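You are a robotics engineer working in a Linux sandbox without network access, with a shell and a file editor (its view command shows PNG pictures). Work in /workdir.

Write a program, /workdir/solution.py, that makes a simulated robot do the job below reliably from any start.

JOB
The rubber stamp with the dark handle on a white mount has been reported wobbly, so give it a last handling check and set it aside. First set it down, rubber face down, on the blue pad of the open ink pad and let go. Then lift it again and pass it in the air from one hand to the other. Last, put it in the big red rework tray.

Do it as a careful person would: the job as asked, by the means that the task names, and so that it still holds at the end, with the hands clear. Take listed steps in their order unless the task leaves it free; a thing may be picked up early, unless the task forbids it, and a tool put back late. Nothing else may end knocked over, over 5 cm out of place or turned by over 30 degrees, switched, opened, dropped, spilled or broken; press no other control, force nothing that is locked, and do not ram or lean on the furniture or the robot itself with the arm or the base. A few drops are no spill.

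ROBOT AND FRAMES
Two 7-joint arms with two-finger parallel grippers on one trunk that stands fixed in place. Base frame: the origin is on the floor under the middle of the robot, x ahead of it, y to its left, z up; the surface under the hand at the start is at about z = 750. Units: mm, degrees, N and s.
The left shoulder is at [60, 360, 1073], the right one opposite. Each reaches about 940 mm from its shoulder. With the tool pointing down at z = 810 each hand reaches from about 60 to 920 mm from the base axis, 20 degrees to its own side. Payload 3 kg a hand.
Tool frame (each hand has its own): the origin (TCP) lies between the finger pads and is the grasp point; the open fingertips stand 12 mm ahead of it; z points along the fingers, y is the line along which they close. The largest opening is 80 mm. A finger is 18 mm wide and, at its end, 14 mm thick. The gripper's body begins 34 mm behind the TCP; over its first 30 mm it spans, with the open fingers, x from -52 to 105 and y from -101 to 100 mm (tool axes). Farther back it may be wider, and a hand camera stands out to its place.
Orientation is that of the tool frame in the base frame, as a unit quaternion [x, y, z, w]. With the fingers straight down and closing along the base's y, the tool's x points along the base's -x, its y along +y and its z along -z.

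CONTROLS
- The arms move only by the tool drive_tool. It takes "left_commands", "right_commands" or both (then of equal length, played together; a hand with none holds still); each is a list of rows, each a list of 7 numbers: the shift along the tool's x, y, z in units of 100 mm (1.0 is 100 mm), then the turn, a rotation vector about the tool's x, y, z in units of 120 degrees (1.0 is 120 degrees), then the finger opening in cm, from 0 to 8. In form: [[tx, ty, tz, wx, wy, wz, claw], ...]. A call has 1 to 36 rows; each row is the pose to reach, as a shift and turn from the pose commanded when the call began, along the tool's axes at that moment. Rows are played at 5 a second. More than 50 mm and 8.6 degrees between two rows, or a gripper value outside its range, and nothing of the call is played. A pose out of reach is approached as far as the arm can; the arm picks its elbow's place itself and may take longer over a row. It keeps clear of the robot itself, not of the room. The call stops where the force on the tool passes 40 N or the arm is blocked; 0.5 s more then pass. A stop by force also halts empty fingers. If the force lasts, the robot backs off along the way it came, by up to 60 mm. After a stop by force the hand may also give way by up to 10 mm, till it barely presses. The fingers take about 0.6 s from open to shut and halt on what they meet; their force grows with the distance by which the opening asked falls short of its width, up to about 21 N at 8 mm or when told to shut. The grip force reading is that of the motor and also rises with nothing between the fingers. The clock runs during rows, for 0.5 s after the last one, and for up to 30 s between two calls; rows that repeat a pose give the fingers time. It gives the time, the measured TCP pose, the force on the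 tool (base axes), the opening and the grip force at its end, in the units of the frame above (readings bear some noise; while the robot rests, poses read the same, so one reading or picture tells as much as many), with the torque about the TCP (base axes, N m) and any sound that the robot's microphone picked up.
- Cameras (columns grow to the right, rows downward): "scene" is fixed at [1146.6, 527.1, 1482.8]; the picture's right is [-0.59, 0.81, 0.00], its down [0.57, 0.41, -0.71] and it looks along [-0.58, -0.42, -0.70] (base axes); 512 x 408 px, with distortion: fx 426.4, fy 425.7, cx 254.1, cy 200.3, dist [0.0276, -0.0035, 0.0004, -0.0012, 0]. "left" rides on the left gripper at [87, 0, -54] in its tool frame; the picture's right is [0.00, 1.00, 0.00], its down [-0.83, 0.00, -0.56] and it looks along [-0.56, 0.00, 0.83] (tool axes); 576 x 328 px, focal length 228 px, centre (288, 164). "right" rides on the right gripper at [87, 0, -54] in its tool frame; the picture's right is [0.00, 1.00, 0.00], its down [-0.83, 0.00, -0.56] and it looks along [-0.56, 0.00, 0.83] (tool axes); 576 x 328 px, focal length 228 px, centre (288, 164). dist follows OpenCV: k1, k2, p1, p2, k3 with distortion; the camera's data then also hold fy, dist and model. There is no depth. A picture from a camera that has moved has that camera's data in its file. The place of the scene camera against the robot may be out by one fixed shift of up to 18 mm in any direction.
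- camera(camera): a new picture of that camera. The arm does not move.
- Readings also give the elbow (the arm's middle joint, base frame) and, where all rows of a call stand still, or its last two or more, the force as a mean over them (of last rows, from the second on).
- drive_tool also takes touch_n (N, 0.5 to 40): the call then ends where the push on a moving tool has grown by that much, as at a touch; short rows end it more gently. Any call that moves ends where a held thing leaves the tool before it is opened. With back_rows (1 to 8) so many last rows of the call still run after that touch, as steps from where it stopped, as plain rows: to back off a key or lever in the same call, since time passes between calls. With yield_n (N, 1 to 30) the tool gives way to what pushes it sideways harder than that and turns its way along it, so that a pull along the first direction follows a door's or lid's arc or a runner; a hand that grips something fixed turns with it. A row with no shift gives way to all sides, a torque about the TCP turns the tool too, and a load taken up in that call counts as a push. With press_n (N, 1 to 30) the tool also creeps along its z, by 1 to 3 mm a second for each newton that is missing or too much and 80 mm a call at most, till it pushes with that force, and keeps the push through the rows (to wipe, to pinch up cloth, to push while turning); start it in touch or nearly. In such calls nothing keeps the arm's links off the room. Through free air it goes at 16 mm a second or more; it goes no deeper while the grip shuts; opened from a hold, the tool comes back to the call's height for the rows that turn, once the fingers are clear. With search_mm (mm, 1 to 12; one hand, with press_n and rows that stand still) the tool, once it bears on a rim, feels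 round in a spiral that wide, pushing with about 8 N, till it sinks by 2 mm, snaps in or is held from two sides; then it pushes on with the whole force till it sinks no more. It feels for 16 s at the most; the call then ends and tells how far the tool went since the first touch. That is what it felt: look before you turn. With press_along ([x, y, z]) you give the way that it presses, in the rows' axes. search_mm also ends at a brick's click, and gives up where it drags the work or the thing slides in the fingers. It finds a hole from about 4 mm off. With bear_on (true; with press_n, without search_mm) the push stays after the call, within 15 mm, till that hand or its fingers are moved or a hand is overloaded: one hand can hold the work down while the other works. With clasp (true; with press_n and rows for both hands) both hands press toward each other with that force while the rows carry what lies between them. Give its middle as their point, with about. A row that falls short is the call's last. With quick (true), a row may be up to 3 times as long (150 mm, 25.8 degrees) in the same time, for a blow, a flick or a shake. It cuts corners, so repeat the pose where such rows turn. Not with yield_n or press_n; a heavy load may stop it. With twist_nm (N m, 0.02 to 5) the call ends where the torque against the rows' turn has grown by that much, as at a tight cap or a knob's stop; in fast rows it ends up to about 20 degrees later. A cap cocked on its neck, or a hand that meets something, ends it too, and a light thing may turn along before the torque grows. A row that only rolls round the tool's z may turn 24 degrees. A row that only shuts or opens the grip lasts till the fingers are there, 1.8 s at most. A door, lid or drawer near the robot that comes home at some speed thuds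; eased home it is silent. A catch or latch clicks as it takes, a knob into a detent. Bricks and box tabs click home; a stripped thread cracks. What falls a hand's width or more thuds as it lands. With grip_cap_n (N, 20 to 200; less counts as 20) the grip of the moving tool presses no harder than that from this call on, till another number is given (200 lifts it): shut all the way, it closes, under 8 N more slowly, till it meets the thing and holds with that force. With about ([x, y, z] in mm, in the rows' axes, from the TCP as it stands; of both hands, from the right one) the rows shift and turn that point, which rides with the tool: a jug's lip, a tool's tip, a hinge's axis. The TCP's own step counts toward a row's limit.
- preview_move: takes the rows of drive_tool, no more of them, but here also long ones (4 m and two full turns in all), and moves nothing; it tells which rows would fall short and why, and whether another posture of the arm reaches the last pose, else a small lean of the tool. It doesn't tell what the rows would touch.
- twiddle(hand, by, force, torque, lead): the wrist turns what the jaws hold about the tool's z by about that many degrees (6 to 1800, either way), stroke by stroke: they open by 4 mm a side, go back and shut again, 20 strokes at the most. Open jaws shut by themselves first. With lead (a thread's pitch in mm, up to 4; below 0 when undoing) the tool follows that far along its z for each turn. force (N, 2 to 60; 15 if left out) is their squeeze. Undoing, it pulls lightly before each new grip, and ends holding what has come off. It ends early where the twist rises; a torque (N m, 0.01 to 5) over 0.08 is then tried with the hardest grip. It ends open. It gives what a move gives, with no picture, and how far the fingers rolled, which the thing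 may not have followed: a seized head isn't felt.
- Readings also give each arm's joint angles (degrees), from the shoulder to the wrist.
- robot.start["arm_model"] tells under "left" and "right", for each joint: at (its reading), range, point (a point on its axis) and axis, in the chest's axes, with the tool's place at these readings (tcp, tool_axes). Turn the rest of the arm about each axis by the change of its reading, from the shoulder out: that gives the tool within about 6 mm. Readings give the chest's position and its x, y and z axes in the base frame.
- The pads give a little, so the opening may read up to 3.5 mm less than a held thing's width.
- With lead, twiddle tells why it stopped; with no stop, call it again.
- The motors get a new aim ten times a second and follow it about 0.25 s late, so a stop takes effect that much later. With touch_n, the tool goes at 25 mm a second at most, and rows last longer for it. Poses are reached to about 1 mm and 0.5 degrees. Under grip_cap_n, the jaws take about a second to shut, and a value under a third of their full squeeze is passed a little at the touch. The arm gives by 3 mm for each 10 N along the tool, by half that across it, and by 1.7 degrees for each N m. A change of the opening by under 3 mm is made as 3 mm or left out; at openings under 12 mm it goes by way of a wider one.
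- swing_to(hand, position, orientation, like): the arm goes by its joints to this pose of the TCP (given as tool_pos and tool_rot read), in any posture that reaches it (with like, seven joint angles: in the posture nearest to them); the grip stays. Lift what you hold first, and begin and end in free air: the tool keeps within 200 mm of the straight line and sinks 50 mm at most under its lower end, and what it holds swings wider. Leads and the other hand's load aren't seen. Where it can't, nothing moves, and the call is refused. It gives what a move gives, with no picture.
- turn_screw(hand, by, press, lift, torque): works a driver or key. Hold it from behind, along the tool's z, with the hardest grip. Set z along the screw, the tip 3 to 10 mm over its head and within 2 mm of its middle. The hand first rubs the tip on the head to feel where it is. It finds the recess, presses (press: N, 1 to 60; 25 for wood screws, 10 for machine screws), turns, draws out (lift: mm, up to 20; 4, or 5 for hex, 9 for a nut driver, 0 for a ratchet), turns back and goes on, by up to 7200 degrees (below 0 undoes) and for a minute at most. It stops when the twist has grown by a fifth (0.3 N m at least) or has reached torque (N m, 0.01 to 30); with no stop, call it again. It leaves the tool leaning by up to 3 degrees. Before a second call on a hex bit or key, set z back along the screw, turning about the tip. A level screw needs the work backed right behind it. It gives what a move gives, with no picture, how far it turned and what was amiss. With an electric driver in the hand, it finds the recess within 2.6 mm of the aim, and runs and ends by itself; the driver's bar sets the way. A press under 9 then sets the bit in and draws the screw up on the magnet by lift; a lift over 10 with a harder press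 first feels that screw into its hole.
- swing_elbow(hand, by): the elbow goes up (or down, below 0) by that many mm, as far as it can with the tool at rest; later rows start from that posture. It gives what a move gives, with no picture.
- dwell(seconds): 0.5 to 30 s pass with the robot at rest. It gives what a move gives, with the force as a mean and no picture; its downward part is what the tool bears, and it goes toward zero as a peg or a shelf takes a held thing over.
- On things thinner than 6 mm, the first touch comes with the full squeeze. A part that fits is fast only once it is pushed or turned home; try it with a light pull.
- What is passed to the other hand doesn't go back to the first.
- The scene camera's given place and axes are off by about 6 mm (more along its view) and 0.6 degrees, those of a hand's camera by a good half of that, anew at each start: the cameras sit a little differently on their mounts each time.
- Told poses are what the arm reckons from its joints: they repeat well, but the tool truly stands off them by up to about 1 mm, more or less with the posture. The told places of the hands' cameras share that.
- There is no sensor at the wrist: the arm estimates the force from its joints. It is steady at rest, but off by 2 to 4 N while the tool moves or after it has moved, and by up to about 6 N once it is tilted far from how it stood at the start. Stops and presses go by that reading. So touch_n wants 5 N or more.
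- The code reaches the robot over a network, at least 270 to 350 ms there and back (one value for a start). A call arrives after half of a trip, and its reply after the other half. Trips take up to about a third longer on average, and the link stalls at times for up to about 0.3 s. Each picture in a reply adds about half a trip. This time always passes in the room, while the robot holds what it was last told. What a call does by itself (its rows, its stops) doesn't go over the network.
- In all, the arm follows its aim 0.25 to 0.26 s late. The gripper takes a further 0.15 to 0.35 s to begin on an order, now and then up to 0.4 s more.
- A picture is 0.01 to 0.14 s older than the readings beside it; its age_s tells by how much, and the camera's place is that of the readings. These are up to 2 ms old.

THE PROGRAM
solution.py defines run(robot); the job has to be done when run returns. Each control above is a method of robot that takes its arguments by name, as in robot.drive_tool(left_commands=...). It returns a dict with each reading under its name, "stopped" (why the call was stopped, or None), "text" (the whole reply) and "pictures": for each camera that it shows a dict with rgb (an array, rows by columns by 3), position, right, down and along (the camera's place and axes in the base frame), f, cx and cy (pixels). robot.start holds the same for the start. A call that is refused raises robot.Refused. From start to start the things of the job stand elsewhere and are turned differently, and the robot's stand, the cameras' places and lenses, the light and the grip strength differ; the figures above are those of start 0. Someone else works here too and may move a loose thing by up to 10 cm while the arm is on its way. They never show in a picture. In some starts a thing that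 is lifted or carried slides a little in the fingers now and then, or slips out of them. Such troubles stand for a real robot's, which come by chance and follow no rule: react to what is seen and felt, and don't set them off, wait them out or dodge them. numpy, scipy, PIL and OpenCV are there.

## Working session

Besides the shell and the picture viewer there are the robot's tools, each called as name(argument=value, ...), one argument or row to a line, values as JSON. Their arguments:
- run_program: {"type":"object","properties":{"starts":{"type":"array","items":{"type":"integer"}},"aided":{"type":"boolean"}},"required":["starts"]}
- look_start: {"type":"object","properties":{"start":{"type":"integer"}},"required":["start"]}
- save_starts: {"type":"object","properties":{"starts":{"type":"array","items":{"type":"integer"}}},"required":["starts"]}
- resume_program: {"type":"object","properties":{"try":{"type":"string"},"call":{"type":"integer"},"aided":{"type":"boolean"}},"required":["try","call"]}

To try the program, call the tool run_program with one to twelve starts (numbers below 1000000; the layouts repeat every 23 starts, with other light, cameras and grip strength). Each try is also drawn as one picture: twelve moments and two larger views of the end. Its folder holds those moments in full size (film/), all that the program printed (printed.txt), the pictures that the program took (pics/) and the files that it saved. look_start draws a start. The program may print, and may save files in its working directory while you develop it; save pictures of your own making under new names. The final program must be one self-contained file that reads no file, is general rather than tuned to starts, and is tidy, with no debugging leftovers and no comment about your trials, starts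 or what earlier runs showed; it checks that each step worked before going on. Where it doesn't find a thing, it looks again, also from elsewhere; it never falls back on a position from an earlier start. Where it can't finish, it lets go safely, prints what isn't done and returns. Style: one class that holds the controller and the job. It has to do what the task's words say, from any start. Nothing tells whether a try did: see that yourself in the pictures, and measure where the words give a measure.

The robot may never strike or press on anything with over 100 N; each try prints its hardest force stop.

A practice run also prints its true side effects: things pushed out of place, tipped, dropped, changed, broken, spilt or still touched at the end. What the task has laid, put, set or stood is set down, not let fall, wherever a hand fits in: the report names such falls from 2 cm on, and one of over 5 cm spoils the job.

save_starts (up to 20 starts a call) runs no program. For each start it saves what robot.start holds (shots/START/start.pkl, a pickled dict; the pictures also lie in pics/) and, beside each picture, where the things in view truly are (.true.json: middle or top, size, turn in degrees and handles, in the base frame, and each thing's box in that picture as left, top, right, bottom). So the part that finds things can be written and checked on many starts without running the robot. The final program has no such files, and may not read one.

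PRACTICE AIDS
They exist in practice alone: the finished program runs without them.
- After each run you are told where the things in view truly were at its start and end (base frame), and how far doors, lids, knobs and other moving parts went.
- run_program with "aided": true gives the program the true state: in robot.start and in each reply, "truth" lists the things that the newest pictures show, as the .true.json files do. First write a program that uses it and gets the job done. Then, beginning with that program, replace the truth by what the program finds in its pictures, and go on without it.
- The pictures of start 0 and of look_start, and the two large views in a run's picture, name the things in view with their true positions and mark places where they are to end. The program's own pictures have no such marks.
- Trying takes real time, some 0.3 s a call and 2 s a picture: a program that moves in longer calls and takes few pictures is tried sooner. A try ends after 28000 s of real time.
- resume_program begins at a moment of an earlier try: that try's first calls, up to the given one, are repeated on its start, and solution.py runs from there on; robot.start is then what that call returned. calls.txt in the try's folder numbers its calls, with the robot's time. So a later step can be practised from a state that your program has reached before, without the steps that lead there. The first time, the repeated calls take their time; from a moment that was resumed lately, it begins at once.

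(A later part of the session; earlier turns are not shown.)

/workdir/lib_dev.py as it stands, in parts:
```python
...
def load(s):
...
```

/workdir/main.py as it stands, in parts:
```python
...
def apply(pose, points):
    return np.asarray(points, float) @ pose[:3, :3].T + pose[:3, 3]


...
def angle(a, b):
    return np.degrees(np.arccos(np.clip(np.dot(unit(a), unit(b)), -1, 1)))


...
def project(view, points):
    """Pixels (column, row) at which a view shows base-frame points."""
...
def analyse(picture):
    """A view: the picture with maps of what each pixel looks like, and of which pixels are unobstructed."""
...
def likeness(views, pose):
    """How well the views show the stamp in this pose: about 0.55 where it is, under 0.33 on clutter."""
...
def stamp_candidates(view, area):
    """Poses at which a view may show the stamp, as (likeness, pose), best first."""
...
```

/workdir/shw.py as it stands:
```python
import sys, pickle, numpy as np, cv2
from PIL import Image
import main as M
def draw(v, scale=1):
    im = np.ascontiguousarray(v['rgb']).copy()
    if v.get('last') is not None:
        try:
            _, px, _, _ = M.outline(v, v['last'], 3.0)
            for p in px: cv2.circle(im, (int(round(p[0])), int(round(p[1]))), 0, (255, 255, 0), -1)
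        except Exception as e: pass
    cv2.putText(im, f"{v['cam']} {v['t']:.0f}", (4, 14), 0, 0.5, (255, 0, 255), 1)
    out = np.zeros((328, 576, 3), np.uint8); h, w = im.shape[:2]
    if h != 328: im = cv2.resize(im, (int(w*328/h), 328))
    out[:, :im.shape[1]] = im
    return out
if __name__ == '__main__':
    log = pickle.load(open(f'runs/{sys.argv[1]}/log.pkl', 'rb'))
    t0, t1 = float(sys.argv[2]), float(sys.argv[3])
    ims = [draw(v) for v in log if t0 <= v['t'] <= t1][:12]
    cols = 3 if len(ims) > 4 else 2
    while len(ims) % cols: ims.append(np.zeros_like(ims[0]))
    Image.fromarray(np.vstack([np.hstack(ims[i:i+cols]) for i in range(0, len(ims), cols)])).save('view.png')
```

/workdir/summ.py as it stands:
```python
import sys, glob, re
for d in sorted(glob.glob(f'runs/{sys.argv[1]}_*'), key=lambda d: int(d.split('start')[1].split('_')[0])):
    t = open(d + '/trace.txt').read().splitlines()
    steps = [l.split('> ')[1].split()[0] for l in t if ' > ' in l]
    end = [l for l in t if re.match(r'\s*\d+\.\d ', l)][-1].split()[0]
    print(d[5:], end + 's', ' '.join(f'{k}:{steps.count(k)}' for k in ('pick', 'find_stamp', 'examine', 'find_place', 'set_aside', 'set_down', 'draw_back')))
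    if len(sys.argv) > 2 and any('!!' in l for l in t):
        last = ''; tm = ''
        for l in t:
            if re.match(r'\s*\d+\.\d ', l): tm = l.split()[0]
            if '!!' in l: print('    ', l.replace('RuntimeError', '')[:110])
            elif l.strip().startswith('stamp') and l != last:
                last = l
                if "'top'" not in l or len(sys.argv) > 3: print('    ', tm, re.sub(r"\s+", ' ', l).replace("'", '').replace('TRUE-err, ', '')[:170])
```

```bash
cd /workdir && python3 summ.py 009 v
```

```text
009_start13 299.6s pick:8 find_stamp:7 examine:8 find_place:1 set_aside:2 set_down:4 draw_back:4
       29.3 !! ('harness drop')
       80.7 !! ('harness drop')
     109.4  stamp [518.9 -98.3 759.8] tilt 88 ([0.2, 1.5, -2.1], (-0.7), tilt, 89) grip (right, ends, lean, 2, tostand, -88, (0.05), (0.0))
      112.8 !! ('the stamp is no longer where it was')
     126.6  stamp [ 601.7 -108.8 759.4] tilt 87 ([0.4, 1.3, -1.5], (-2.2), tilt, 89) grip (right, ends, lean, 2, tostand, -87, (0.04), (0.0))
     165.0  stamp [548.4 -75.8 762. ] tilt 90 ([0.1, 0.4, -1.0], (1.0), tilt, 89) grip (right, knob, lean, 10, tostand, 80, (0.73), (0.0))
      255.5 !! ('harness drop')
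     269.7  stamp [570.2 27.3 761.1] tilt 90 ([0.7, 0.1, -1.8], (0.9), tilt, 89) grip (left, ends, lean, 1, tostand, -90, (0.04), (0.0))
009_start14 489.6s pick:21 find_stamp:20 examine:20 find_place:1 set_aside:0 set_down:1 draw_back:20
       32.2 !! ('harness drop')
       80.4 !! ('harness drop')
     95.4  stamp [541.3 -24.4 781.1] tilt 109 ([1.1, 0.1, -2.0], (-0.8), tilt, 110) grip (right, knob, lean, 10, tostand, 99, (0.76), (0.4))
      102.0 !! ('the stamp is no longer where it was')
     118.2  stamp [541.2 -24.3 782.4] tilt 109 ([0.9, 0.1, -0.9], (-0.6), tilt, 110) grip (right, knob, lean, 10, tostand, 99, (0.75), (0.1))
      124.5 !! ('the stamp is no longer where it was')
     140.3  stamp [541.2 -24.5 783.2] tilt 109 ([0.9, -0.1, -0.1], (-0.6), tilt, 110) grip (right, knob, lean, 10, tostand, 99, (0.75), (0.1))
      146.3 !! ('the stamp is no longer where it was')
     162.2  stamp [541.8 -24.3 781.7] tilt 109 ([1.5, -0.0, -1.6], (-0.5), tilt, 110) grip (right, knob, lean, 10, tostand, 99, (0.75), (0.2))
      168.7 !! ('the stamp is no longer where it was')
     184.7  stamp [541.7 -24.5 781.9] tilt 109 ([1.4, -0.2, -1.5], (-0.5), tilt, 110) grip (right, knob, lean, 10, tostand, 99, (0.75), (0.2))
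      191.1 !! ('the stamp is no longer where it was')
     207.3  stamp [541.4 -24.5 782.6] tilt 109 ([1.1, -0.1, -0.7], (-0.6), tilt, 110) grip (right, knob, lean, 10, tostand, 99, (0.75), (0.1))
      213.4 !! ('the stamp is no longer where it was')
     229.4  stamp [541.6 -24. 782.2] tilt 109 ([1.3, 0.4, -1.1], (-0.6), tilt, 110) grip (right, knob, lean, 10, tostand, 99, (0.75), (0.2))
      235.9 !! ('the stamp is no longer where it was')
     252.1  stamp [541.8 -24.2 781.6] tilt 109 ([1.5, 0.2, -1.7], (-0.6), tilt, 110) grip (right, knob, lean, 10, tostand, 99, (0.75), (0.2))
      258.4 !! ('the stamp is no longer where it was')
     274.7  stamp [541.3 -24.4 782.6] tilt 109 ([1.0, -0.0, -0.6], (-0.6), tilt, 110) grip (right, knob, lean, 10, tostand, 99, (0.75), (0.1))
      280.7 !! ('the stamp is no longer where it was')
     296.6  stamp [541.3 -24.6 782.7] tilt 109 ([1.0, -0.2, -0.6], (-0.7), tilt, 110) grip (right, knob, lean, 10, tostand, 99, (0.75), (0.1))
      302.5 !! ('the stamp is no longer where it was')
     318.5  stamp [540.7 -24.9 783.1] tilt 109 ([0.5, -0.6, -0.1], (-0.6), tilt, 110) grip (right, knob, lean, 10, tostand, 99, (0.75), (0.1))
      324.7 !! ('the stamp is no longer where it was')
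     341.1  stamp [541.4 -24.8 782.4] tilt 109 ([1.1, -0.4, -0.9], (-0.5), tilt, 110) grip (right, knob, lean, 10, tostand, 99, (0.75), (0.2))
      347.1 !! ('the stamp is no longer where it was')
     363.0  stamp [541.4 -24.5 782.5] tilt 109 ([1.1, -0.2, -0.7], (-0.6), tilt, 110) grip (right, knob, lean, 10, tostand, 99, (0.75), (0.1))
      368.9 !! ('the stamp is no longer where it was')
     384.8  stamp [541.9 -24.2 781.5] tilt 109 ([1.6, 0.1, -1.8], (-0.6), tilt, 110) grip (right, knob, lean, 10, tostand, 99, (0.75), (0.2))
      391.1 !! ('the stamp is no longer where it was')
     407.1  stamp [541.7 -24.3 782.3] tilt 109 ([1.4, 0.1, -1.0], (-0.6), tilt, 110) grip (right, knob, lean, 10, tostand, 99, (0.75), (0.2))
      413.4 !! ('the stamp is no longer where it was')
     429.1  stamp [541.6 -24.5 782.5] tilt 109 ([1.3, -0.1, -0.8], (-0.6), tilt, 110) grip (right, knob, lean, 10, tostand, 99, (0.75), (0.1))
      435.2 !! ('the stamp is no longer where it was')
     451.1  stamp [541.7 -24.4 781.8] tilt 110 ([1.4, 0.1, -1.7], (-0.3), tilt, 110) grip (right, knob, lean, 10, tostand, 100, (0.75), (0.2))
      457.2 !! ('the stamp is no longer where it was')
     473.0  stamp [541.2 -24.5 783.1] tilt 109 ([0.9, -0.2, -0.1], (-0.6), tilt, 110) grip (right, knob, lean, 10, tostand, 99, (0.75), (0.1))
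      479.1 !! ('the stamp is no longer where it was')
009_start15 1300.1s pick:3 find_stamp:20 examine:71 find_place:1 set_aside:0 set_down:1 draw_back:20
       33.2 !! ('harness drop')
       87.1 !! ('harness drop')
      162.2 !! ('the stamp is not found')
      232.6 !! ('the stamp is not found')
      309.3 !! ('the stamp is not found')
      383.6 !! ('the stamp is not found')
      450.0 !! ('the stamp is not found')
      504.2 !! ('the stamp is not found')
      578.4 !! ('the stamp is not found')
      648.5 !! ('the stamp is not found')
      724.7 !! ('the stamp is not found')
      782.4 !! ('the stamp is not found')
      862.4 !! ('the stamp is not found')
      918.2 !! ('the stamp is not found')
      972.1 !! ('the stamp is not found')
     1026.6 !! ('the stamp is not found')
     1093.0 !! ('the stamp is not found')
     1150.0 !! ('the stamp is not found')
     1222.7 !! ('the stamp is not found')
     1293.6 !! ('the stamp is not found')
009_start16 328.1s pick:10 find_stamp:9 examine:9 find_place:1 set_aside:2 set_down:4 draw_back:6
       29.4 !! ('harness drop')
       79.8 !! ('harness drop')
     92.7  stamp [365.8 24.6 760.1] tilt 89 ([0.3, 1.3, -2.0], (-0.4), tilt, 89) grip (right, faces, lean, 1, tostand, -77, (0.14), (17.2))
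     132.3  stamp [ 563.1 -137.7 760.8] tilt 90 ([0.6, 0.5, -2.1], (0.8), tilt, 89) grip (right, knob, lean, 20, tostand, 70, (0.3), (0.0))
      218.9 !! ('harness drop')
     233.0  stamp [530.2 278.6 764.5] tilt 89 ([0.4, -0.1, -1.9], (0.1), tilt, 89) grip (left, ends, lean, 0, tostand, -89, (0.19), (0.0))
      236.9 !! ('the stamp is no longer where it was')
     251.9  stamp [486.6 331.8 764.5] tilt 89 ([1.2, -0.7, -2.1], (0.3), tilt, 89) grip (left, ends, lean, 0, tostand, -89, (0.22), (1.7))
      259.9 !! ('the stamp is not between the fingers')
     276.6  stamp [486.3 332.1 765.3] tilt 90 ([1.0, -0.5, -1.5], (0.6), tilt, 89) grip (left, ends, lean, 18, tostand, -72, (0.04), (0.1))
      284.9 !! ('the stamp is not between the fingers')
     301.8  stamp [486.3 331.9 764.6] tilt 89 ([1.1, -0.7, -2.0], (0.3), tilt, 89) grip (left, knob, lean, 0, tostand, -89, (0.18), (0.0))
009_start17 546.5s pick:21 find_stamp:20 examine:20 find_place:1 set_aside:0 set_down:1 draw_back:20
       32.1 !! ('harness drop')
       83.0 !! ('harness drop')
     98.2  stamp [ 628.3 -129.6 782. ] tilt 110 ([0.4, -0.0, -1.5], (-0.2), tilt, 110) grip (right, knob, lean, 20, tostand, 90, (0.92), (0.0))
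      105.8 !! ('the stamp is no longer where it was')
     123.8  stamp [ 628.7 -129.8 780.8] tilt 110 ([0.9, -0.2, -2.7], (-0.2), tilt, 110) grip (right, knob, lean, 20, tostand, 90, (0.92), (0.0))
      130.9 !! ('the stamp is no longer where it was')
     149.1  stamp [ 628.6 -129.6 780.9] tilt 110 ([0.8, 0.0, -2.6], (-0.3), tilt, 110) grip (right, knob, lean, 20, tostand, 90, (0.92), (0.0))
      156.3 !! ('the stamp is no longer where it was')
     174.6  stamp [ 628.6 -129.4 780.2] tilt 110 ([0.8, 0.1, -3.3], (-0.2), tilt, 110) grip (right, knob, lean, 10, tostand, 100, (0.91), (0.0))
      181.6 !! ('the stamp is no longer where it was')
     199.9  stamp [ 628.1 -129.5 781.1] tilt 110 ([0.3, -0.1, -2.5], (-0.1), tilt, 110) grip (right, knob, lean, 20, tostand, 90, (0.92), (0.0))
      207.1 !! ('the stamp is no longer where it was')
     224.9  stamp [ 628.4 -129.4 780.9] tilt 110 ([0.5, 0.2, -2.7], (-0.1), tilt, 110) grip (right, knob, lean, 20, tostand, 90, (0.92), (0.0))
      232.4 !! ('the stamp is no longer where it was')
     250.3  stamp [ 628.5 -129.2 780.2] tilt 110 ([0.7, 0.5, -3.4], (-0.2), tilt, 110) grip (right, knob, lean, 10, tostand, 100, (0.91), (0.0))
      257.4 !! ('the stamp is no longer where it was')
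     276.0  stamp [ 629. -129.4 780.3] tilt 110 ([1.1, 0.3, -3.3], (-0.2), tilt, 110) grip (right, knob, lean, 10, tostand, 100, (0.91), (0.0))
      283.4 !! ('the stamp is no longer where it was')
     301.6  stamp [ 628.6 -129.5 780.9] tilt 110 ([0.8, 0.0, -2.7], (-0.1), tilt, 110) grip (right, knob, lean, 20, tostand, 90, (0.92), (0.0))
      308.8 !! ('the stamp is no longer where it was')
     326.5  stamp [ 628.5 -129.5 780.8] tilt 110 ([0.7, 0.1, -2.7], (-0.2), tilt, 110) grip (right, knob, lean, 20, tostand, 90, (0.92), (0.0))
      333.7 !! ('the stamp is no longer where it was')
     351.4  stamp [ 628.8 -129.6 780.9] tilt 110 ([1.0, -0.1, -2.7], (-0.1), tilt, 110) grip (right, knob, lean, 20, tostand, 90, (0.92), (0.0))
      358.5 !! ('the stamp is no longer where it was')
     376.2  stamp [ 628.8 -129.2 780.3] tilt 110 ([0.9, 0.4, -3.3], (-0.1), tilt, 110) grip (right, knob, lean, 10, tostand, 100, (0.91), (0.0))
      383.2 !! ('the stamp is no longer where it was')
     401.2  stamp [ 627.7 -129.8 781.7] tilt 110 ([-0.1, -0.2, -1.8], (-0.2), tilt, 110) grip (right, knob, lean, 20, tostand, 90, (0.92), (0.0))
      408.5 !! ('the stamp is no longer where it was')
     426.6  stamp [ 629. -129.2 780. ] tilt 110 ([1.2, 0.4, -3.6], (-0.1), tilt, 110) grip (right, knob, lean, 10, tostand, 100, (0.91), (0.0))
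      433.6 !! ('the stamp is no longer where it was')
     451.6  stamp [ 628.8 -129.1 780.5] tilt 110 ([1.0, 0.4, -3.2], (-0.0), tilt, 110) grip (right, knob, lean, 10, tostand, 100, (0.91), (0.0))
      458.5 !! ('the stamp is no longer where it was')
     476.4  stamp [ 628.7 -129.5 781.5] tilt 110 ([0.9, 0.1, -2.1], (-0.2), tilt, 110) grip (right, knob, lean, 20, tostand, 90, (0.92), (0.0))
      484.6 !! ('the stamp is no longer where it was')
     503.3  stamp [ 628.2 -129.6 781.2] tilt 110 ([0.4, -0.0, -2.4], (-0.2), tilt, 110) grip (right, knob, lean, 20, tostand, 90, (0.92), (0.0))
      510.6 !! ('the stamp is no longer where it was')
     528.2  stamp [ 629. -129.8 780.2] tilt 110 ([1.2, -0.2, -3.4], (-0.1), tilt, 110) grip (right, knob, lean, 10, tostand, 100, (0.91), (0.0))
      535.3 !! ('the stamp is no longer where it was')
009_start18 231.3s pick:6 find_stamp:5 examine:5 find_place:1 set_aside:1 set_down:3 draw_back:3
       31.6 !! ('harness drop')
       81.6 !! ('harness drop')
     97.3  stamp [608.5 -58.2 763.3] tilt 91 ([-0.5, -0.8, -0.2], (1.7), tilt, 89) grip (right, knob, lean, 20, tostand, 71, (0.28), (0.0))
      186.6 !! ('harness drop')
     201.2  stamp [554.3 116.3 760.8] tilt 89 ([0.2, -0.7, -1.5], (-0.1), tilt, 89) grip (left, knob, lean, 0, tostand, -89, (0.09), (0.0))
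009_start19 437.0s pick:21 find_stamp:20 examine:20 find_place:1 set_aside:0 set_down:1 draw_back:20
       31.7 !! ('harness drop')
       83.1 !! ('harness drop')
     97.9  stamp [521.4 3.7 781.7] tilt 110 ([-0.2, 0.3, -1.8], (-0.2), tilt, 110) grip (right, knob, lean, 20, tostand, 90, (0.44), (0.1))
      103.6 !! ('the stamp is no longer where it was')
     117.7  stamp [521.4 4. 781.3] tilt 110 ([-0.2, 0.7, -2.2], (-0.2), tilt, 110) grip (right, knob, lean, 20, tostand, 90, (0.44), (0.2))
      122.9 !! ('the stamp is no longer where it was')
     136.9  stamp [521.2 3.7 781.7] tilt 110 ([-0.5, 0.5, -1.8], (-0.2), tilt, 110) grip (right, knob, lean, 20, tostand, 90, (0.45), (0.2))
      142.1 !! ('the stamp is no longer where it was')
     156.1  stamp [521.9 4.1 779.9] tilt 110 ([0.3, 0.7, -3.4], (-0.5), tilt, 110) grip (right, knob, lean, 10, tostand, 100, (0.39), (0.0))
      161.2 !! ('the stamp is no longer where it was')
     174.9  stamp [520.9 3.6 781.8] tilt 110 ([-0.7, 0.4, -1.8], (-0.1), tilt, 110) grip (right, knob, lean, 20, tostand, 90, (0.44), (0.3))
      180.4 !! ('the stamp is no longer where it was')
     194.5  stamp [521.9 3.9 781.4] tilt 110 ([0.2, 0.7, -2.1], (-0.3), tilt, 110) grip (right, knob, lean, 20, tostand, 90, (0.45), (0.3))
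      199.5 !! ('the stamp is no longer where it was')
     213.6  stamp [521.1 4.1 781.6] tilt 110 ([-0.6, 0.9, -1.8], (-0.3), tilt, 110) grip (right, knob, lean, 20, tostand, 90, (0.45), (0.3))
      219.1 !! ('the stamp is no longer where it was')
     232.6  stamp [521.4 4.4 781.4] tilt 110 ([-0.3, 1.1, -2.0], (-0.4), tilt, 110) grip (right, knob, lean, 20, tostand, 90, (0.44), (0.3))
      237.9 !! ('the stamp is no longer where it was')
     252.6  stamp [521. 5.3 780.8] tilt 110 ([-0.3, 1.6, -2.7], (-0.3), tilt, 110) grip (right, knob, lean, 20, tostand, 90, (0.43), (0.4))
      258.0 !! ('the stamp is no longer where it was')
     272.1  stamp [521.2 4.1 780.9] tilt 110 ([-0.4, 0.8, -2.6], (-0.3), tilt, 110) grip (right, knob, lean, 20, tostand, 90, (0.44), (0.4))
      277.5 !! ('the stamp is no longer where it was')
     291.6  stamp [521.2 4.4 781.2] tilt 110 ([-0.4, 1.1, -2.3], (-0.3), tilt, 110) grip (right, knob, lean, 20, tostand, 90, (0.44), (0.4))
      296.9 !! ('the stamp is no longer where it was')
     310.8  stamp [521. 4.3 781.8] tilt 110 ([-0.7, 1.0, -1.8], (-0.2), tilt, 110) grip (right, knob, lean, 20, tostand, 90, (0.45), (0.3))
      316.0 !! ('the stamp is no longer where it was')
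     329.8  stamp [521.5 4.6 780.8] tilt 110 ([-0.1, 1.2, -2.7], (-0.2), tilt, 110) grip (right, knob, lean, 20, tostand, 90, (0.44), (0.4))
      334.8 !! ('the stamp is no longer where it was')
     348.7  stamp [520.9 4.5 781.4] tilt 110 ([-0.7, 1.2, -2.2], (-0.0), tilt, 110) grip (right, knob, lean, 20, tostand, 90, (0.44), (0.4))
      353.9 !! ('the stamp is no longer where it was')
     367.6  stamp [521.1 4.1 781.9] tilt 110 ([-0.6, 1.0, -1.6], (-0.2), tilt, 110) grip (right, knob, lean, 20, tostand, 90, (0.45), (0.3))
      372.7 !! ('the stamp is no longer where it was')
     386.4  stamp [521.2 4.5 780.8] tilt 109 ([-0.4, 1.0, -2.6], (-0.5), tilt, 110) grip (right, knob, lean, 20, tostand, 89, (0.44), (0.4))
      391.9 !! ('the stamp is no longer where it was')
     405.7  stamp [520.9 4.3 782. ] tilt 110 ([-0.7, 1.0, -1.5], (-0.3), tilt, 110) grip (right, knob, lean, 20, tostand, 90, (0.45), (0.3))
      410.9 !! ('the stamp is no longer where it was')
     424.8  stamp [521.2 5.1 780.6] tilt 110 ([-0.5, 1.7, -2.9], (-0.4), tilt, 110) grip (right, knob, lean, 20, tostand, 90, (0.44), (0.4))
      429.9 !! ('the stamp is no longer where it was')
009_start20 633.6s pick:24 find_stamp:23 examine:23 find_place:1 set_aside:4 set_down:4 draw_back:20
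       24.0 !! ("something is in the fingers' way")
       50.3 !! ('harness drop')
     64.2  stamp [466.3 -85.5 769.6] tilt 97 ([0.6, -0.5, -1.6], (-1.5), tilt, 98) grip (right, knob, lean, 20, tostand, 77, (0.46), (0.0))
      140.4 !! ('harness drop')
     154.6  stamp [439.7 23.8 774.3] tilt 103 ([0.2, -0.0, -3.3], (0.4), tilt, 103) grip (right, knob, lean, 0, tostand, -103, (0.53), (2.0))
      164.8 !! ("something is in the fingers' way")
     181.3  stamp [439.4 24.1 774.6] tilt 103 ([-0.0, 0.2, -3.0], (0.5), tilt, 103) grip (right, knob, lean, 0, tostand, 103, (0.75), (2.0))
      191.8 !! ("something is in the fingers' way")
     206.9  stamp [439.5 23.8 774.1] tilt 103 ([0.0, 0.0, -3.4], (0.2), tilt, 103) grip (right, faces, lean, 13, tostand, 20, (0.23), (0.0))
      220.7 !! ('the stamp slipped out of the fingers')
     234.2  stamp [416.8 19.6 777.6] tilt 106 ([-0.2, -0.2, -1.8], (0.3), tilt, 106) grip (right, faces, lean, 16, tostand, -173, (0.12), (1.5))
     270.8  stamp [367.2 40.3 760.9] tilt 89 ([-0.5, 0.1, -1.4], (-0.2), tilt, 89) grip (right, knob, lean, 10, tostand, 79, (0.81), (0.2))
      360.7 !! ('harness drop')
     376.8  stamp [545.6 390. 764.3] tilt 91 ([1.0, -0.6, -3.1], (1.7), tilt, 89) grip (left, faces, lean, 1, tostand, -90, (0.52), (0.0))
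      381.5 !! ('the stamp is no longer where it was')
     398.2  stamp [545.7 390.4 764.9] tilt 92 ([1.2, -0.3, -3.4], (3.0), tilt, 89) grip (left, faces, lean, 2, tostand, 91, (0.5), (0.0))
      402.6 !! ('the stamp is no longer where it was')
     419.1  stamp [545.3 390.1 765.2] tilt 92 ([0.7, -0.6, -3.3], (3.3), tilt, 89) grip (left, faces, lean, 2, tostand, -162, (0.5), (0.0))
      423.4 !! ('the stamp is no longer where it was')
     440.2  stamp [545.3 390.4 765. ] tilt 91 ([0.6, -0.3, -2.4], (1.6), tilt, 89) grip (left, faces, lean, 1, tostand, 90, (0.52), (0.0))
      444.7 !! ('the stamp is no longer where it was')
     461.5  stamp [545.3 390.3 765.1] tilt 92 ([0.7, -0.4, -3.2], (2.9), tilt, 89) grip (left, faces, lean, 2, tostand, -85, (0.5), (0.0))
      466.1 !! ('the stamp is no longer where it was')
     482.8  stamp [545.4 390.2 764.6] tilt 91 ([0.7, -0.5, -2.9], (1.8), tilt, 89) grip (left, faces, lean, 1, tostand, 92, (0.52), (0.0))
      487.1 !! ('the stamp is no longer where it was')
     503.8  stamp [545.3 390.1 764.3] tilt 90 ([0.6, -0.6, -2.8], (1.1), tilt, 89) grip (left, faces, lean, 0, tostand, 91, (0.53), (0.0))
      508.3 !! ('the stamp is no longer where it was')
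     524.9  stamp [545.5 390.4 763.6] tilt 90 ([0.8, -0.3, -3.2], (0.8), tilt, 89) grip (left, faces, lean, 0, tostand, 92, (0.53), (0.0))
      529.5 !! ('the stamp is no longer where it was')
     542.8  stamp [545.9 390.3 762.9] tilt 89 ([1.1, -0.5, -3.5], (0.1), tilt, 89) grip (left, faces, lean, 1, tostand, 87, (0.54), (0.0))
      547.4 !! ('the stamp is no longer where it was')
     560.3  stamp [545.6 390.2 763.8] tilt 90 ([0.8, -0.5, -3.1], (0.8), tilt, 89) grip (left, faces, lean, 0, tostand, 90, (0.53), (0.0))
      565.0 !! ('the stamp is no longer where it was')
     578.0  stamp [546.1 390.3 763.2] tilt 89 ([1.3, -0.4, -3.3], (0.3), tilt, 89) grip (left, faces, lean, 1, tostand, -90, (0.54), (0.0))
      586.2 !! ('the stamp is not between the fingers')
     604.3  stamp [545.3 390.1 764.3] tilt 90 ([0.6, -0.6, -2.7], (0.9), tilt, 89) grip (left, faces, lean, 10, tostand, 64, (0.61), (0.0))
      609.0 !! ('the stamp is no longer where it was')
     622.5  stamp [545.8 390.1 763.8] tilt 90 ([1.0, -0.6, -3.1], (0.8), tilt, 89) grip (left, faces, lean, 10, tostand, 87, (0.61), (0.0))
      627.6 !! ('the stamp is no longer where it was')
```

```bash
cd /workdir && cat > shw2.py <<'EOF'
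import sys, pickle, numpy as np, cv2
from PIL import Image
import main as M
from shw import draw
def full(v):
    w = M.analyse({k: v[k] for k in v if k not in ('clear',)}); w['clear'] = v['clear'].astype(np.float32); return w
if __name__ == '__main__':
    ims = []
    for a in sys.argv[1:]:
        run, ts = a.split(':'); log = pickle.load(open(f'runs/{run}/log.pkl', 'rb'))
        for t in ts.split(','):
            v = min((v for v in log if v['cam'] != 'scene'), key=lambda v: abs(v['t'] - float(t)))
            im = draw(v)
            if v['last'] is not None: cv2.putText(im, f"{run} {M.likeness([full(v)], v['last']):.2f}", (4, 30), 0, 0.5, (255, 0, 255), 1)
            ims.append(im)
    cols = 3 if len(ims) > 4 else 2
    while len(ims) % cols: ims.append(np.zeros_like(ims[0]))
    Image.fromarray(np.vstack([np.hstack(ims[i:i+cols]) for i in range(0, len(ims), cols)])).save('view.png')
EOF
python3 shw2.py 009_start14:102 009_start17:105.8 009_start19:103.6 009_start15:95,100,104 009_start16:259.9 009_start20:381.5,586.2,13,17,21; grep -n -A14 "ink$" runs/009_start20/trace.txt | head -40 | cut -c1-200
```

```text
5:   5.6 > ink
6-   5.6 > find_stamp right
7-   9.1     r n=6 at [ 519.1 -211.6 1070.5] err 1.9 w 80.1 F [0.4, 0.6, -0.3] q [ 14   4   4 111   0  89   0]  
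8-         see ink pad 0.96 1.0 ([422.0, -28.0], -166)
9-   9.1 > examine right
10-  13.1     r n=7 at [ 634.5 -151.3  899.1] err 0.9 w 80.1 F [-0.5, -1.4, -0.5] q [ 18  23   2 114  -1  43  31]  
11-  16.6     r n=10 at [ 634.6 -151.6  900.7] err 0.7 w 80.1 F [1.2, 0.9, -0.2] q [  7  24  13 114  -8  43 -35]  
12-         stamp [ 635.  -151.8  748.2] tilt 1 ('TRUE-err', [0.2, -0.5, -1.8], (0.6), 'tilt', 0) grip ('right', 'top', 'lean', 1, 'tostand', 0, (0.1), (0.1))
13-  16.6 > pick right
14-         stamp [ 635.  -151.8  748.2] tilt 1 ('TRUE-err', [0.2, -0.5, -1.8], (0.6), 'tilt', 0) grip ('right', 'top', 'lean', 1, 'tostand', 0, (0.1), (0.1))
15-  18.7     r n=2 at [ 635.7 -150.7  861.8] err 0.1 w 60.0 F [-0.2, -0.2, 0.1] q [ 10  28  11 113  -9  40 -25]  
16-  22.5     r n=11 at [ 635.6 -151.2  812.8] err 5.2 w 60.0 F [-0.9, 0.1, -0.4] q [ 10  34  10 113 -10  35 -25] {'touch_n': 7} stopped in row 11 (right hand): the force on the tool change
17-  24.0     r n=2 at [ 635.8 -151.1  812.5] err 4.9 w 60.0 F [0.2, -0.9, -0.3] q [ 10  34  10 113 -10  34 -25] {'touch_n': 7} stopped in row 2 (right hand): the force on the tool changed
18-  24.0 !! RuntimeError("something is in the fingers' way")
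19-  24.0 > draw_back
--
21:  27.4 > ink
22-  27.4 > find_stamp right
23-  30.1     r n=8 at [ 629.7 -153.8 1069.9] err 0.2 w 80.1 F [-1.0, -0.5, -0.3] q [14 27  8 79 -3 98  2]  
24-         see ink pad 0.98 1.0 ([423.0, -28.0], -166)
25-  30.1 > examine right
26-  33.4     r n=8 at [ 634.1 -152.   900.2] err 0.6 w 80.1 F [0.5, -0.2, -1.2] q [ 16  23   4 114  -2  43  32]  
27-  37.0     r n=10 at [ 634.8 -151.4  899.3] err 0.7 w 80.1 F [-0.9, -0.1, -0.1] q [  5  24  15 114  -9  43 -34]  
28-         stamp [ 635.1 -151.9  748.9] tilt 0 ('TRUE-err', [0.2, -0.6, -1.1], (0.5), 'tilt', 0) grip ('right', 'top', 'lean', 12, 'tostand', -12, (0.0), (0.1))
29-  37.0 > pick right
30-         stamp [ 635.1 -151.9  748.9] tilt 0 ('TRUE-err', [0.2, -0.6, -1.1], (0.5), 'tilt', 0) grip ('right', 'top', 'lean', 12, 'tostand', -12, (0.0), (0.1))
31-  39.4     r n=3 at [ 628.4 -160.4  862.2] err 1.0 w 60.0 F [0.8, -0.2, 0.3] q [  1  25  17 123  -2  23 -34]  
32-  43.1     r n=12 at [ 634.7 -150.7  808.1] err 0.5 w 60.0 F [1.9, 1.0, 0.8] q [  4  33  14 120  -4  18 -32] {'touch_n': 7} 
33-  45.2     r n=2 at [ 634.1 -151.3  808.3] err 0.9 w 24.9 F [-0.2, 1.7, 0.2] q [  4  33  15 120  -4  18 -32]  
34-  46.6     r n=3 at [ 635.  -151.4  852.2] err 1.4 w 24.9 F [-0.4, -0.4, -0.2] q [  2  27  17 121  -2  23 -33]  
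35-         held: knob [-0.6 -0.5 -0.6] axis [-11.9  -0.1] x [-0.0, 1.0, -0.0] like 0.53 ('TRUE-err', [-0.5, -0.4, -1.6], (0.6), 'tilt', 0)
--
42:  53.7 > ink
43-  53.7 > find_stamp right
44-  57.1     r n=13 at [ 423.5  -27.7 1070. ] err 0.9 w 79.8 F [-0.1, 1.0, -1.2] q [ -5   8  50 109  -5  90   4]  
45-         see ink pad 0.98 1.0 ([424.0, -28.0], -165)
46-  57.1 > examine right
47-  60.6     r n=9 at [ 472.4 -118.1  900.3] err 1.0 w 79.8 F [0.3, 0.7, -1.1] q [-10   6  40 141  -7  34  35]  
48-  64.2     r n=10 at [ 473.9 -116.8  900.3] err 0.4 w 79.8 F [-0.6, 0.1, -0.5] q [-20   8  49 141 -11  34 -32]  
49-         stamp [466.3 -85.5 769.6] tilt 97 ('TRUE-err', [0.6, -0.5, -1.6], (-1.5), 'tilt', 98) grip ('right', 'knob', 'lean', 20, 'tostand', 77, (0.46), (0.0))
```

View /workdir/view.png

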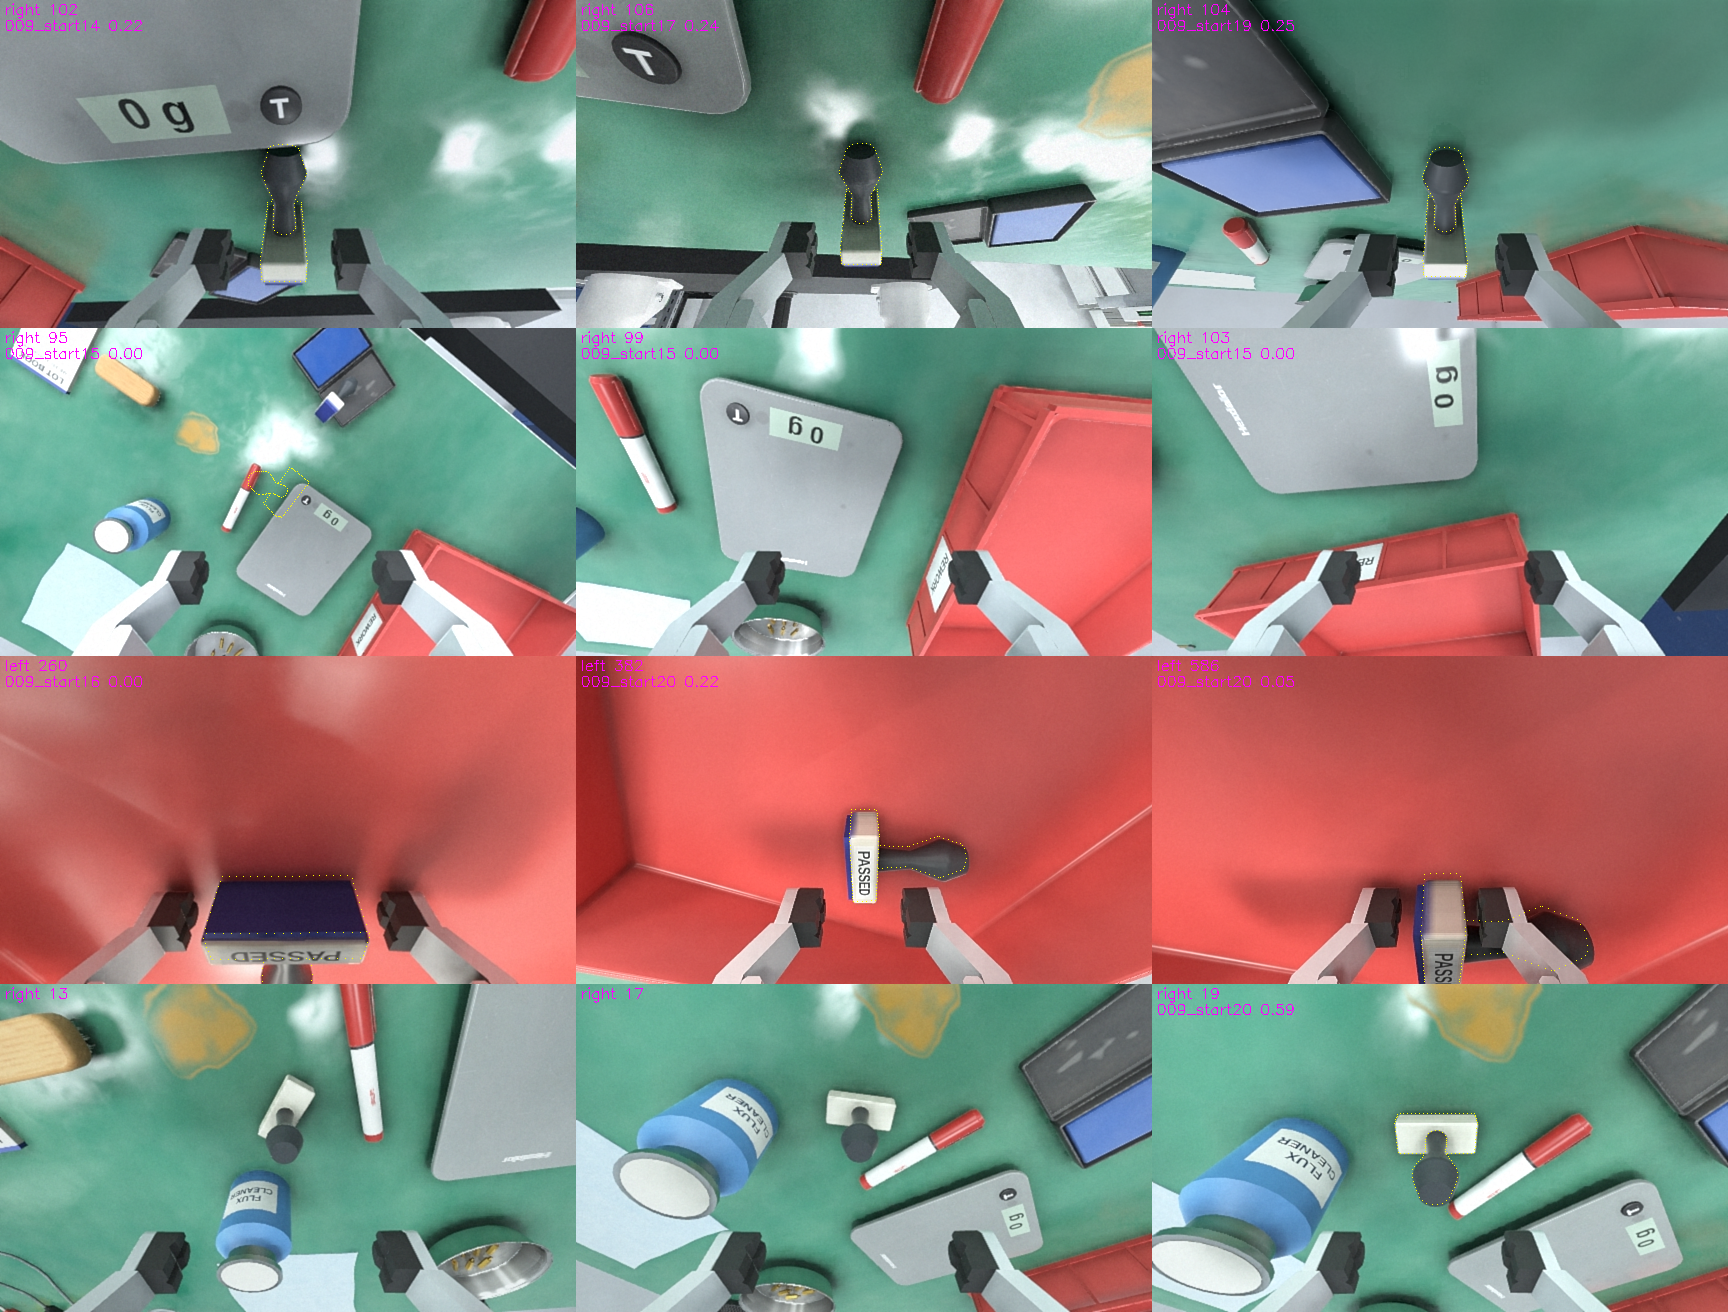

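```bash
cd /workdir && cat > t1.py <<'EOF'
import pickle, numpy as np, cv2
import main as M
from shw2 import full
from shw import draw
from PIL import Image
log = pickle.load(open('runs/009_start15/log.pkl', 'rb'))
c = np.array([376, -43, 773.])
ims = []; n = 0
for v in log:
    if v['t'] < 90 or v['t'] > 310: continue
    p = M.project(v, c); d = np.linalg.norm(c - v['position'])
    if not (20 < p[0] < v['rgb'].shape[1] - 20 and 20 < p[1] < v['rgb'].shape[0] - 20) or (v['cam'] == 'scene' and n): continue
    n += v['cam'] == 'scene'
    w = full(v)
    cand = M.stamp_candidates(w, M.BENCH)
    near = [(i, round(s, 2), round(M.angle(q[:3, 2], M.UP))) for i, (s, q) in enumerate(cand) if np.linalg.norm(M.apply(q, (0, 0, 37)) - c) < 25]
    print(v['cam'], v['t'], round(d), 'top', [round(s, 2) for s, _ in cand[:3]], 'near', near[:4], v['truth'])
    x, y = int(p[0]), int(p[1]); im = cv2.copyMakeBorder(v['rgb'], 60, 60, 60, 60, 0)[y:y + 120, x:x + 120]
    ims.append(cv2.resize(im, (300, 300), interpolation=cv2.INTER_CUBIC))
ims = ims[:12]
while len(ims) % 6: ims.append(ims[0] * 0)
Image.fromarray(np.vstack([np.hstack(ims[i:i + 6]) for i in range(0, len(ims), 6)])).save('view.png')
EOF
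python3 t1.py | cut -c1-200 | head -24
```

```text
right 95.2 405 top [np.float64(0.21), np.float64(0.2), np.float64(0.19)] near [(0, np.float64(0.21), 47), (2, np.float64(0.19), 52), (10, np.float64(0.16), 80), (13, np.float64(0.16), 89)] {'name': 'r
scene 95.2 1055 top [np.float64(0.32), np.float64(0.27), np.float64(0.26)] near [] {'name': 'rubber stamp', 'centre': [376.0, -43.0, 773.0], 'size': [58.0, 27.0, 74.0], 'yaw': -8.0, 'tilt': 105, 'foot
right 109.0 440 top [np.float64(0.31), np.float64(0.31), np.float64(0.27)] near [(0, np.float64(0.31), 110), (1, np.float64(0.31), 105), (6, np.float64(0.23), 2), (8, np.float64(0.21), 4)] {'name': 'r
right 113.2 210 top [np.float64(0.3), np.float64(0.26), np.float64(0.23)] near [(0, np.float64(0.3), 118), (1, np.float64(0.26), 110), (2, np.float64(0.23), 117), (3, np.float64(0.19), 113)] {'name': 
right 116.9 211 top [np.float64(0.33), np.float64(0.32), np.float64(0.23)] near [(0, np.float64(0.33), 104), (1, np.float64(0.32), 104), (2, np.float64(0.23), 121), (4, np.float64(0.2), 103)] {'name':
right 120.6 266 top [np.float64(0.34), np.float64(0.33), np.float64(0.22)] near [(0, np.float64(0.34), 103), (1, np.float64(0.33), 108), (3, np.float64(0.22), 5), (4, np.float64(0.21), 3)] {'name': 'r
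right 124.1 389 top [np.float64(0.3), np.float64(0.25), np.float64(0.21)] near [(0, np.float64(0.3), 123), (2, np.float64(0.21), 90), (11, np.float64(0.14), 66)] {'name': 'rubber stamp', 'centre': [37
right 147.0 539 top [np.float64(0.38), np.float64(0.34), np.float64(0.33)] near [(0, np.float64(0.38), 104), (1, np.float64(0.34), 113), (2, np.float64(0.33), 102), (3, np.float64(0.32), 100)] {'name'
right 151.7 209 top [np.float64(0.29), np.float64(0.25), np.float64(0.23)] near [(0, np.float64(0.29), 113), (1, np.float64(0.25), 110), (2, np.float64(0.23), 116), (3, np.float64(0.18), 59)] {'name':
right 155.3 210 top [np.float64(0.33), np.float64(0.27), np.float64(0.22)] near [(0, np.float64(0.33), 104), (1, np.float64(0.27), 104), (2, np.float64(0.22), 122), (3, np.float64(0.2), 103)] {'name':
right 159.1 266 top [np.float64(0.35), np.float64(0.33), np.float64(0.21)] near [(0, np.float64(0.35), 104), (1, np.float64(0.33), 109), (2, np.float64(0.21), 6), (4, np.float64(0.2), 112)] {'name': '
right 167.7 438 top [np.float64(0.31), np.float64(0.3), np.float64(0.29)] near [(0, np.float64(0.31), 111), (6, np.float64(0.22), 2), (8, np.float64(0.21), 5), (10, np.float64(0.2), 110)] {'name': 'ru
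right 182.6 210 top [np.float64(0.28), np.float64(0.25), np.float64(0.22)] near [(0, np.float64(0.28), 112), (1, np.float64(0.25), 117), (2, np.float64(0.22), 116), (3, np.float64(0.19), 113)] {'name'
right 186.2 212 top [np.float64(0.35), np.float64(0.34), np.float64(0.23)] near [(0, np.float64(0.35), 104), (1, np.float64(0.34), 104), (2, np.float64(0.23), 102), (3, np.float64(0.23), 121)] {'name'
right 190.1 266 top [np.float64(0.35), np.float64(0.35), np.float64(0.25)] near [(0, np.float64(0.35), 108), (1, np.float64(0.35), 104), (2, np.float64(0.25), 114), (4, np.float64(0.19), 107)] {'name'
right 193.1 389 top [np.float64(0.24), np.float64(0.21), np.float64(0.19)] near [(0, np.float64(0.24), 85), (1, np.float64(0.21), 92), (3, np.float64(0.18), 108)] {'name': 'rubber stamp', 'centre': [3
right 216.6 537 top [np.float64(0.36), np.float64(0.33), np.float64(0.32)] near [(0, np.float64(0.36), 104), (1, np.float64(0.33), 102), (2, np.float64(0.32), 100), (3, np.float64(0.32), 112)] {'name'
right 221.7 210 top [np.float64(0.29), np.float64(0.26), np.float64(0.22)] near [(0, np.float64(0.29), 109), (1, np.float64(0.26), 115), (2, np.float64(0.22), 115), (3, np.float64(0.18), 59)] {'name':
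right 225.2 211 top [np.float64(0.34), np.float64(0.26), np.float64(0.24)] near [(0, np.float64(0.34), 104), (1, np.float64(0.26), 105), (2, np.float64(0.24), 102), (3, np.float64(0.22), 121)] {'name'
right 229.0 266 top [np.float64(0.36), np.float64(0.34), np.float64(0.21)] near [(0, np.float64(0.36), 105), (1, np.float64(0.34), 108), (2, np.float64(0.21), 3), (3, np.float64(0.2), 106)] {'name': '
right 238.3 439 top [np.float64(0.34), np.float64(0.31), np.float64(0.29)] near [(0, np.float64(0.34), 109), (1, np.float64(0.31), 114), (3, np.float64(0.26), 107), (4, np.float64(0.24), 2)] {'name': 
right 252.4 209 top [np.float64(0.29), np.float64(0.26), np.float64(0.24)] near [(0, np.float64(0.29), 118), (1, np.float64(0.26), 118), (2, np.float64(0.24), 118), (3, np.float64(0.19), 60)] {'name':
right 255.9 212 top [np.float64(0.35), np.float64(0.27), np.float64(0.22)] near [(0, np.float64(0.35), 104), (1, np.float64(0.27), 104), (2, np.float64(0.22), 121), (3, np.float64(0.2), 110)] {'name':
right 259.5 265 top [np.float64(0.35), np.float64(0.33), np.float64(0.22)] near [(0, np.float64(0.35), 104), (1, np.float64(0.33), 108), (3, np.float64(0.21), 3), (4, np.float64(0.19), 112)] {'name': 
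```

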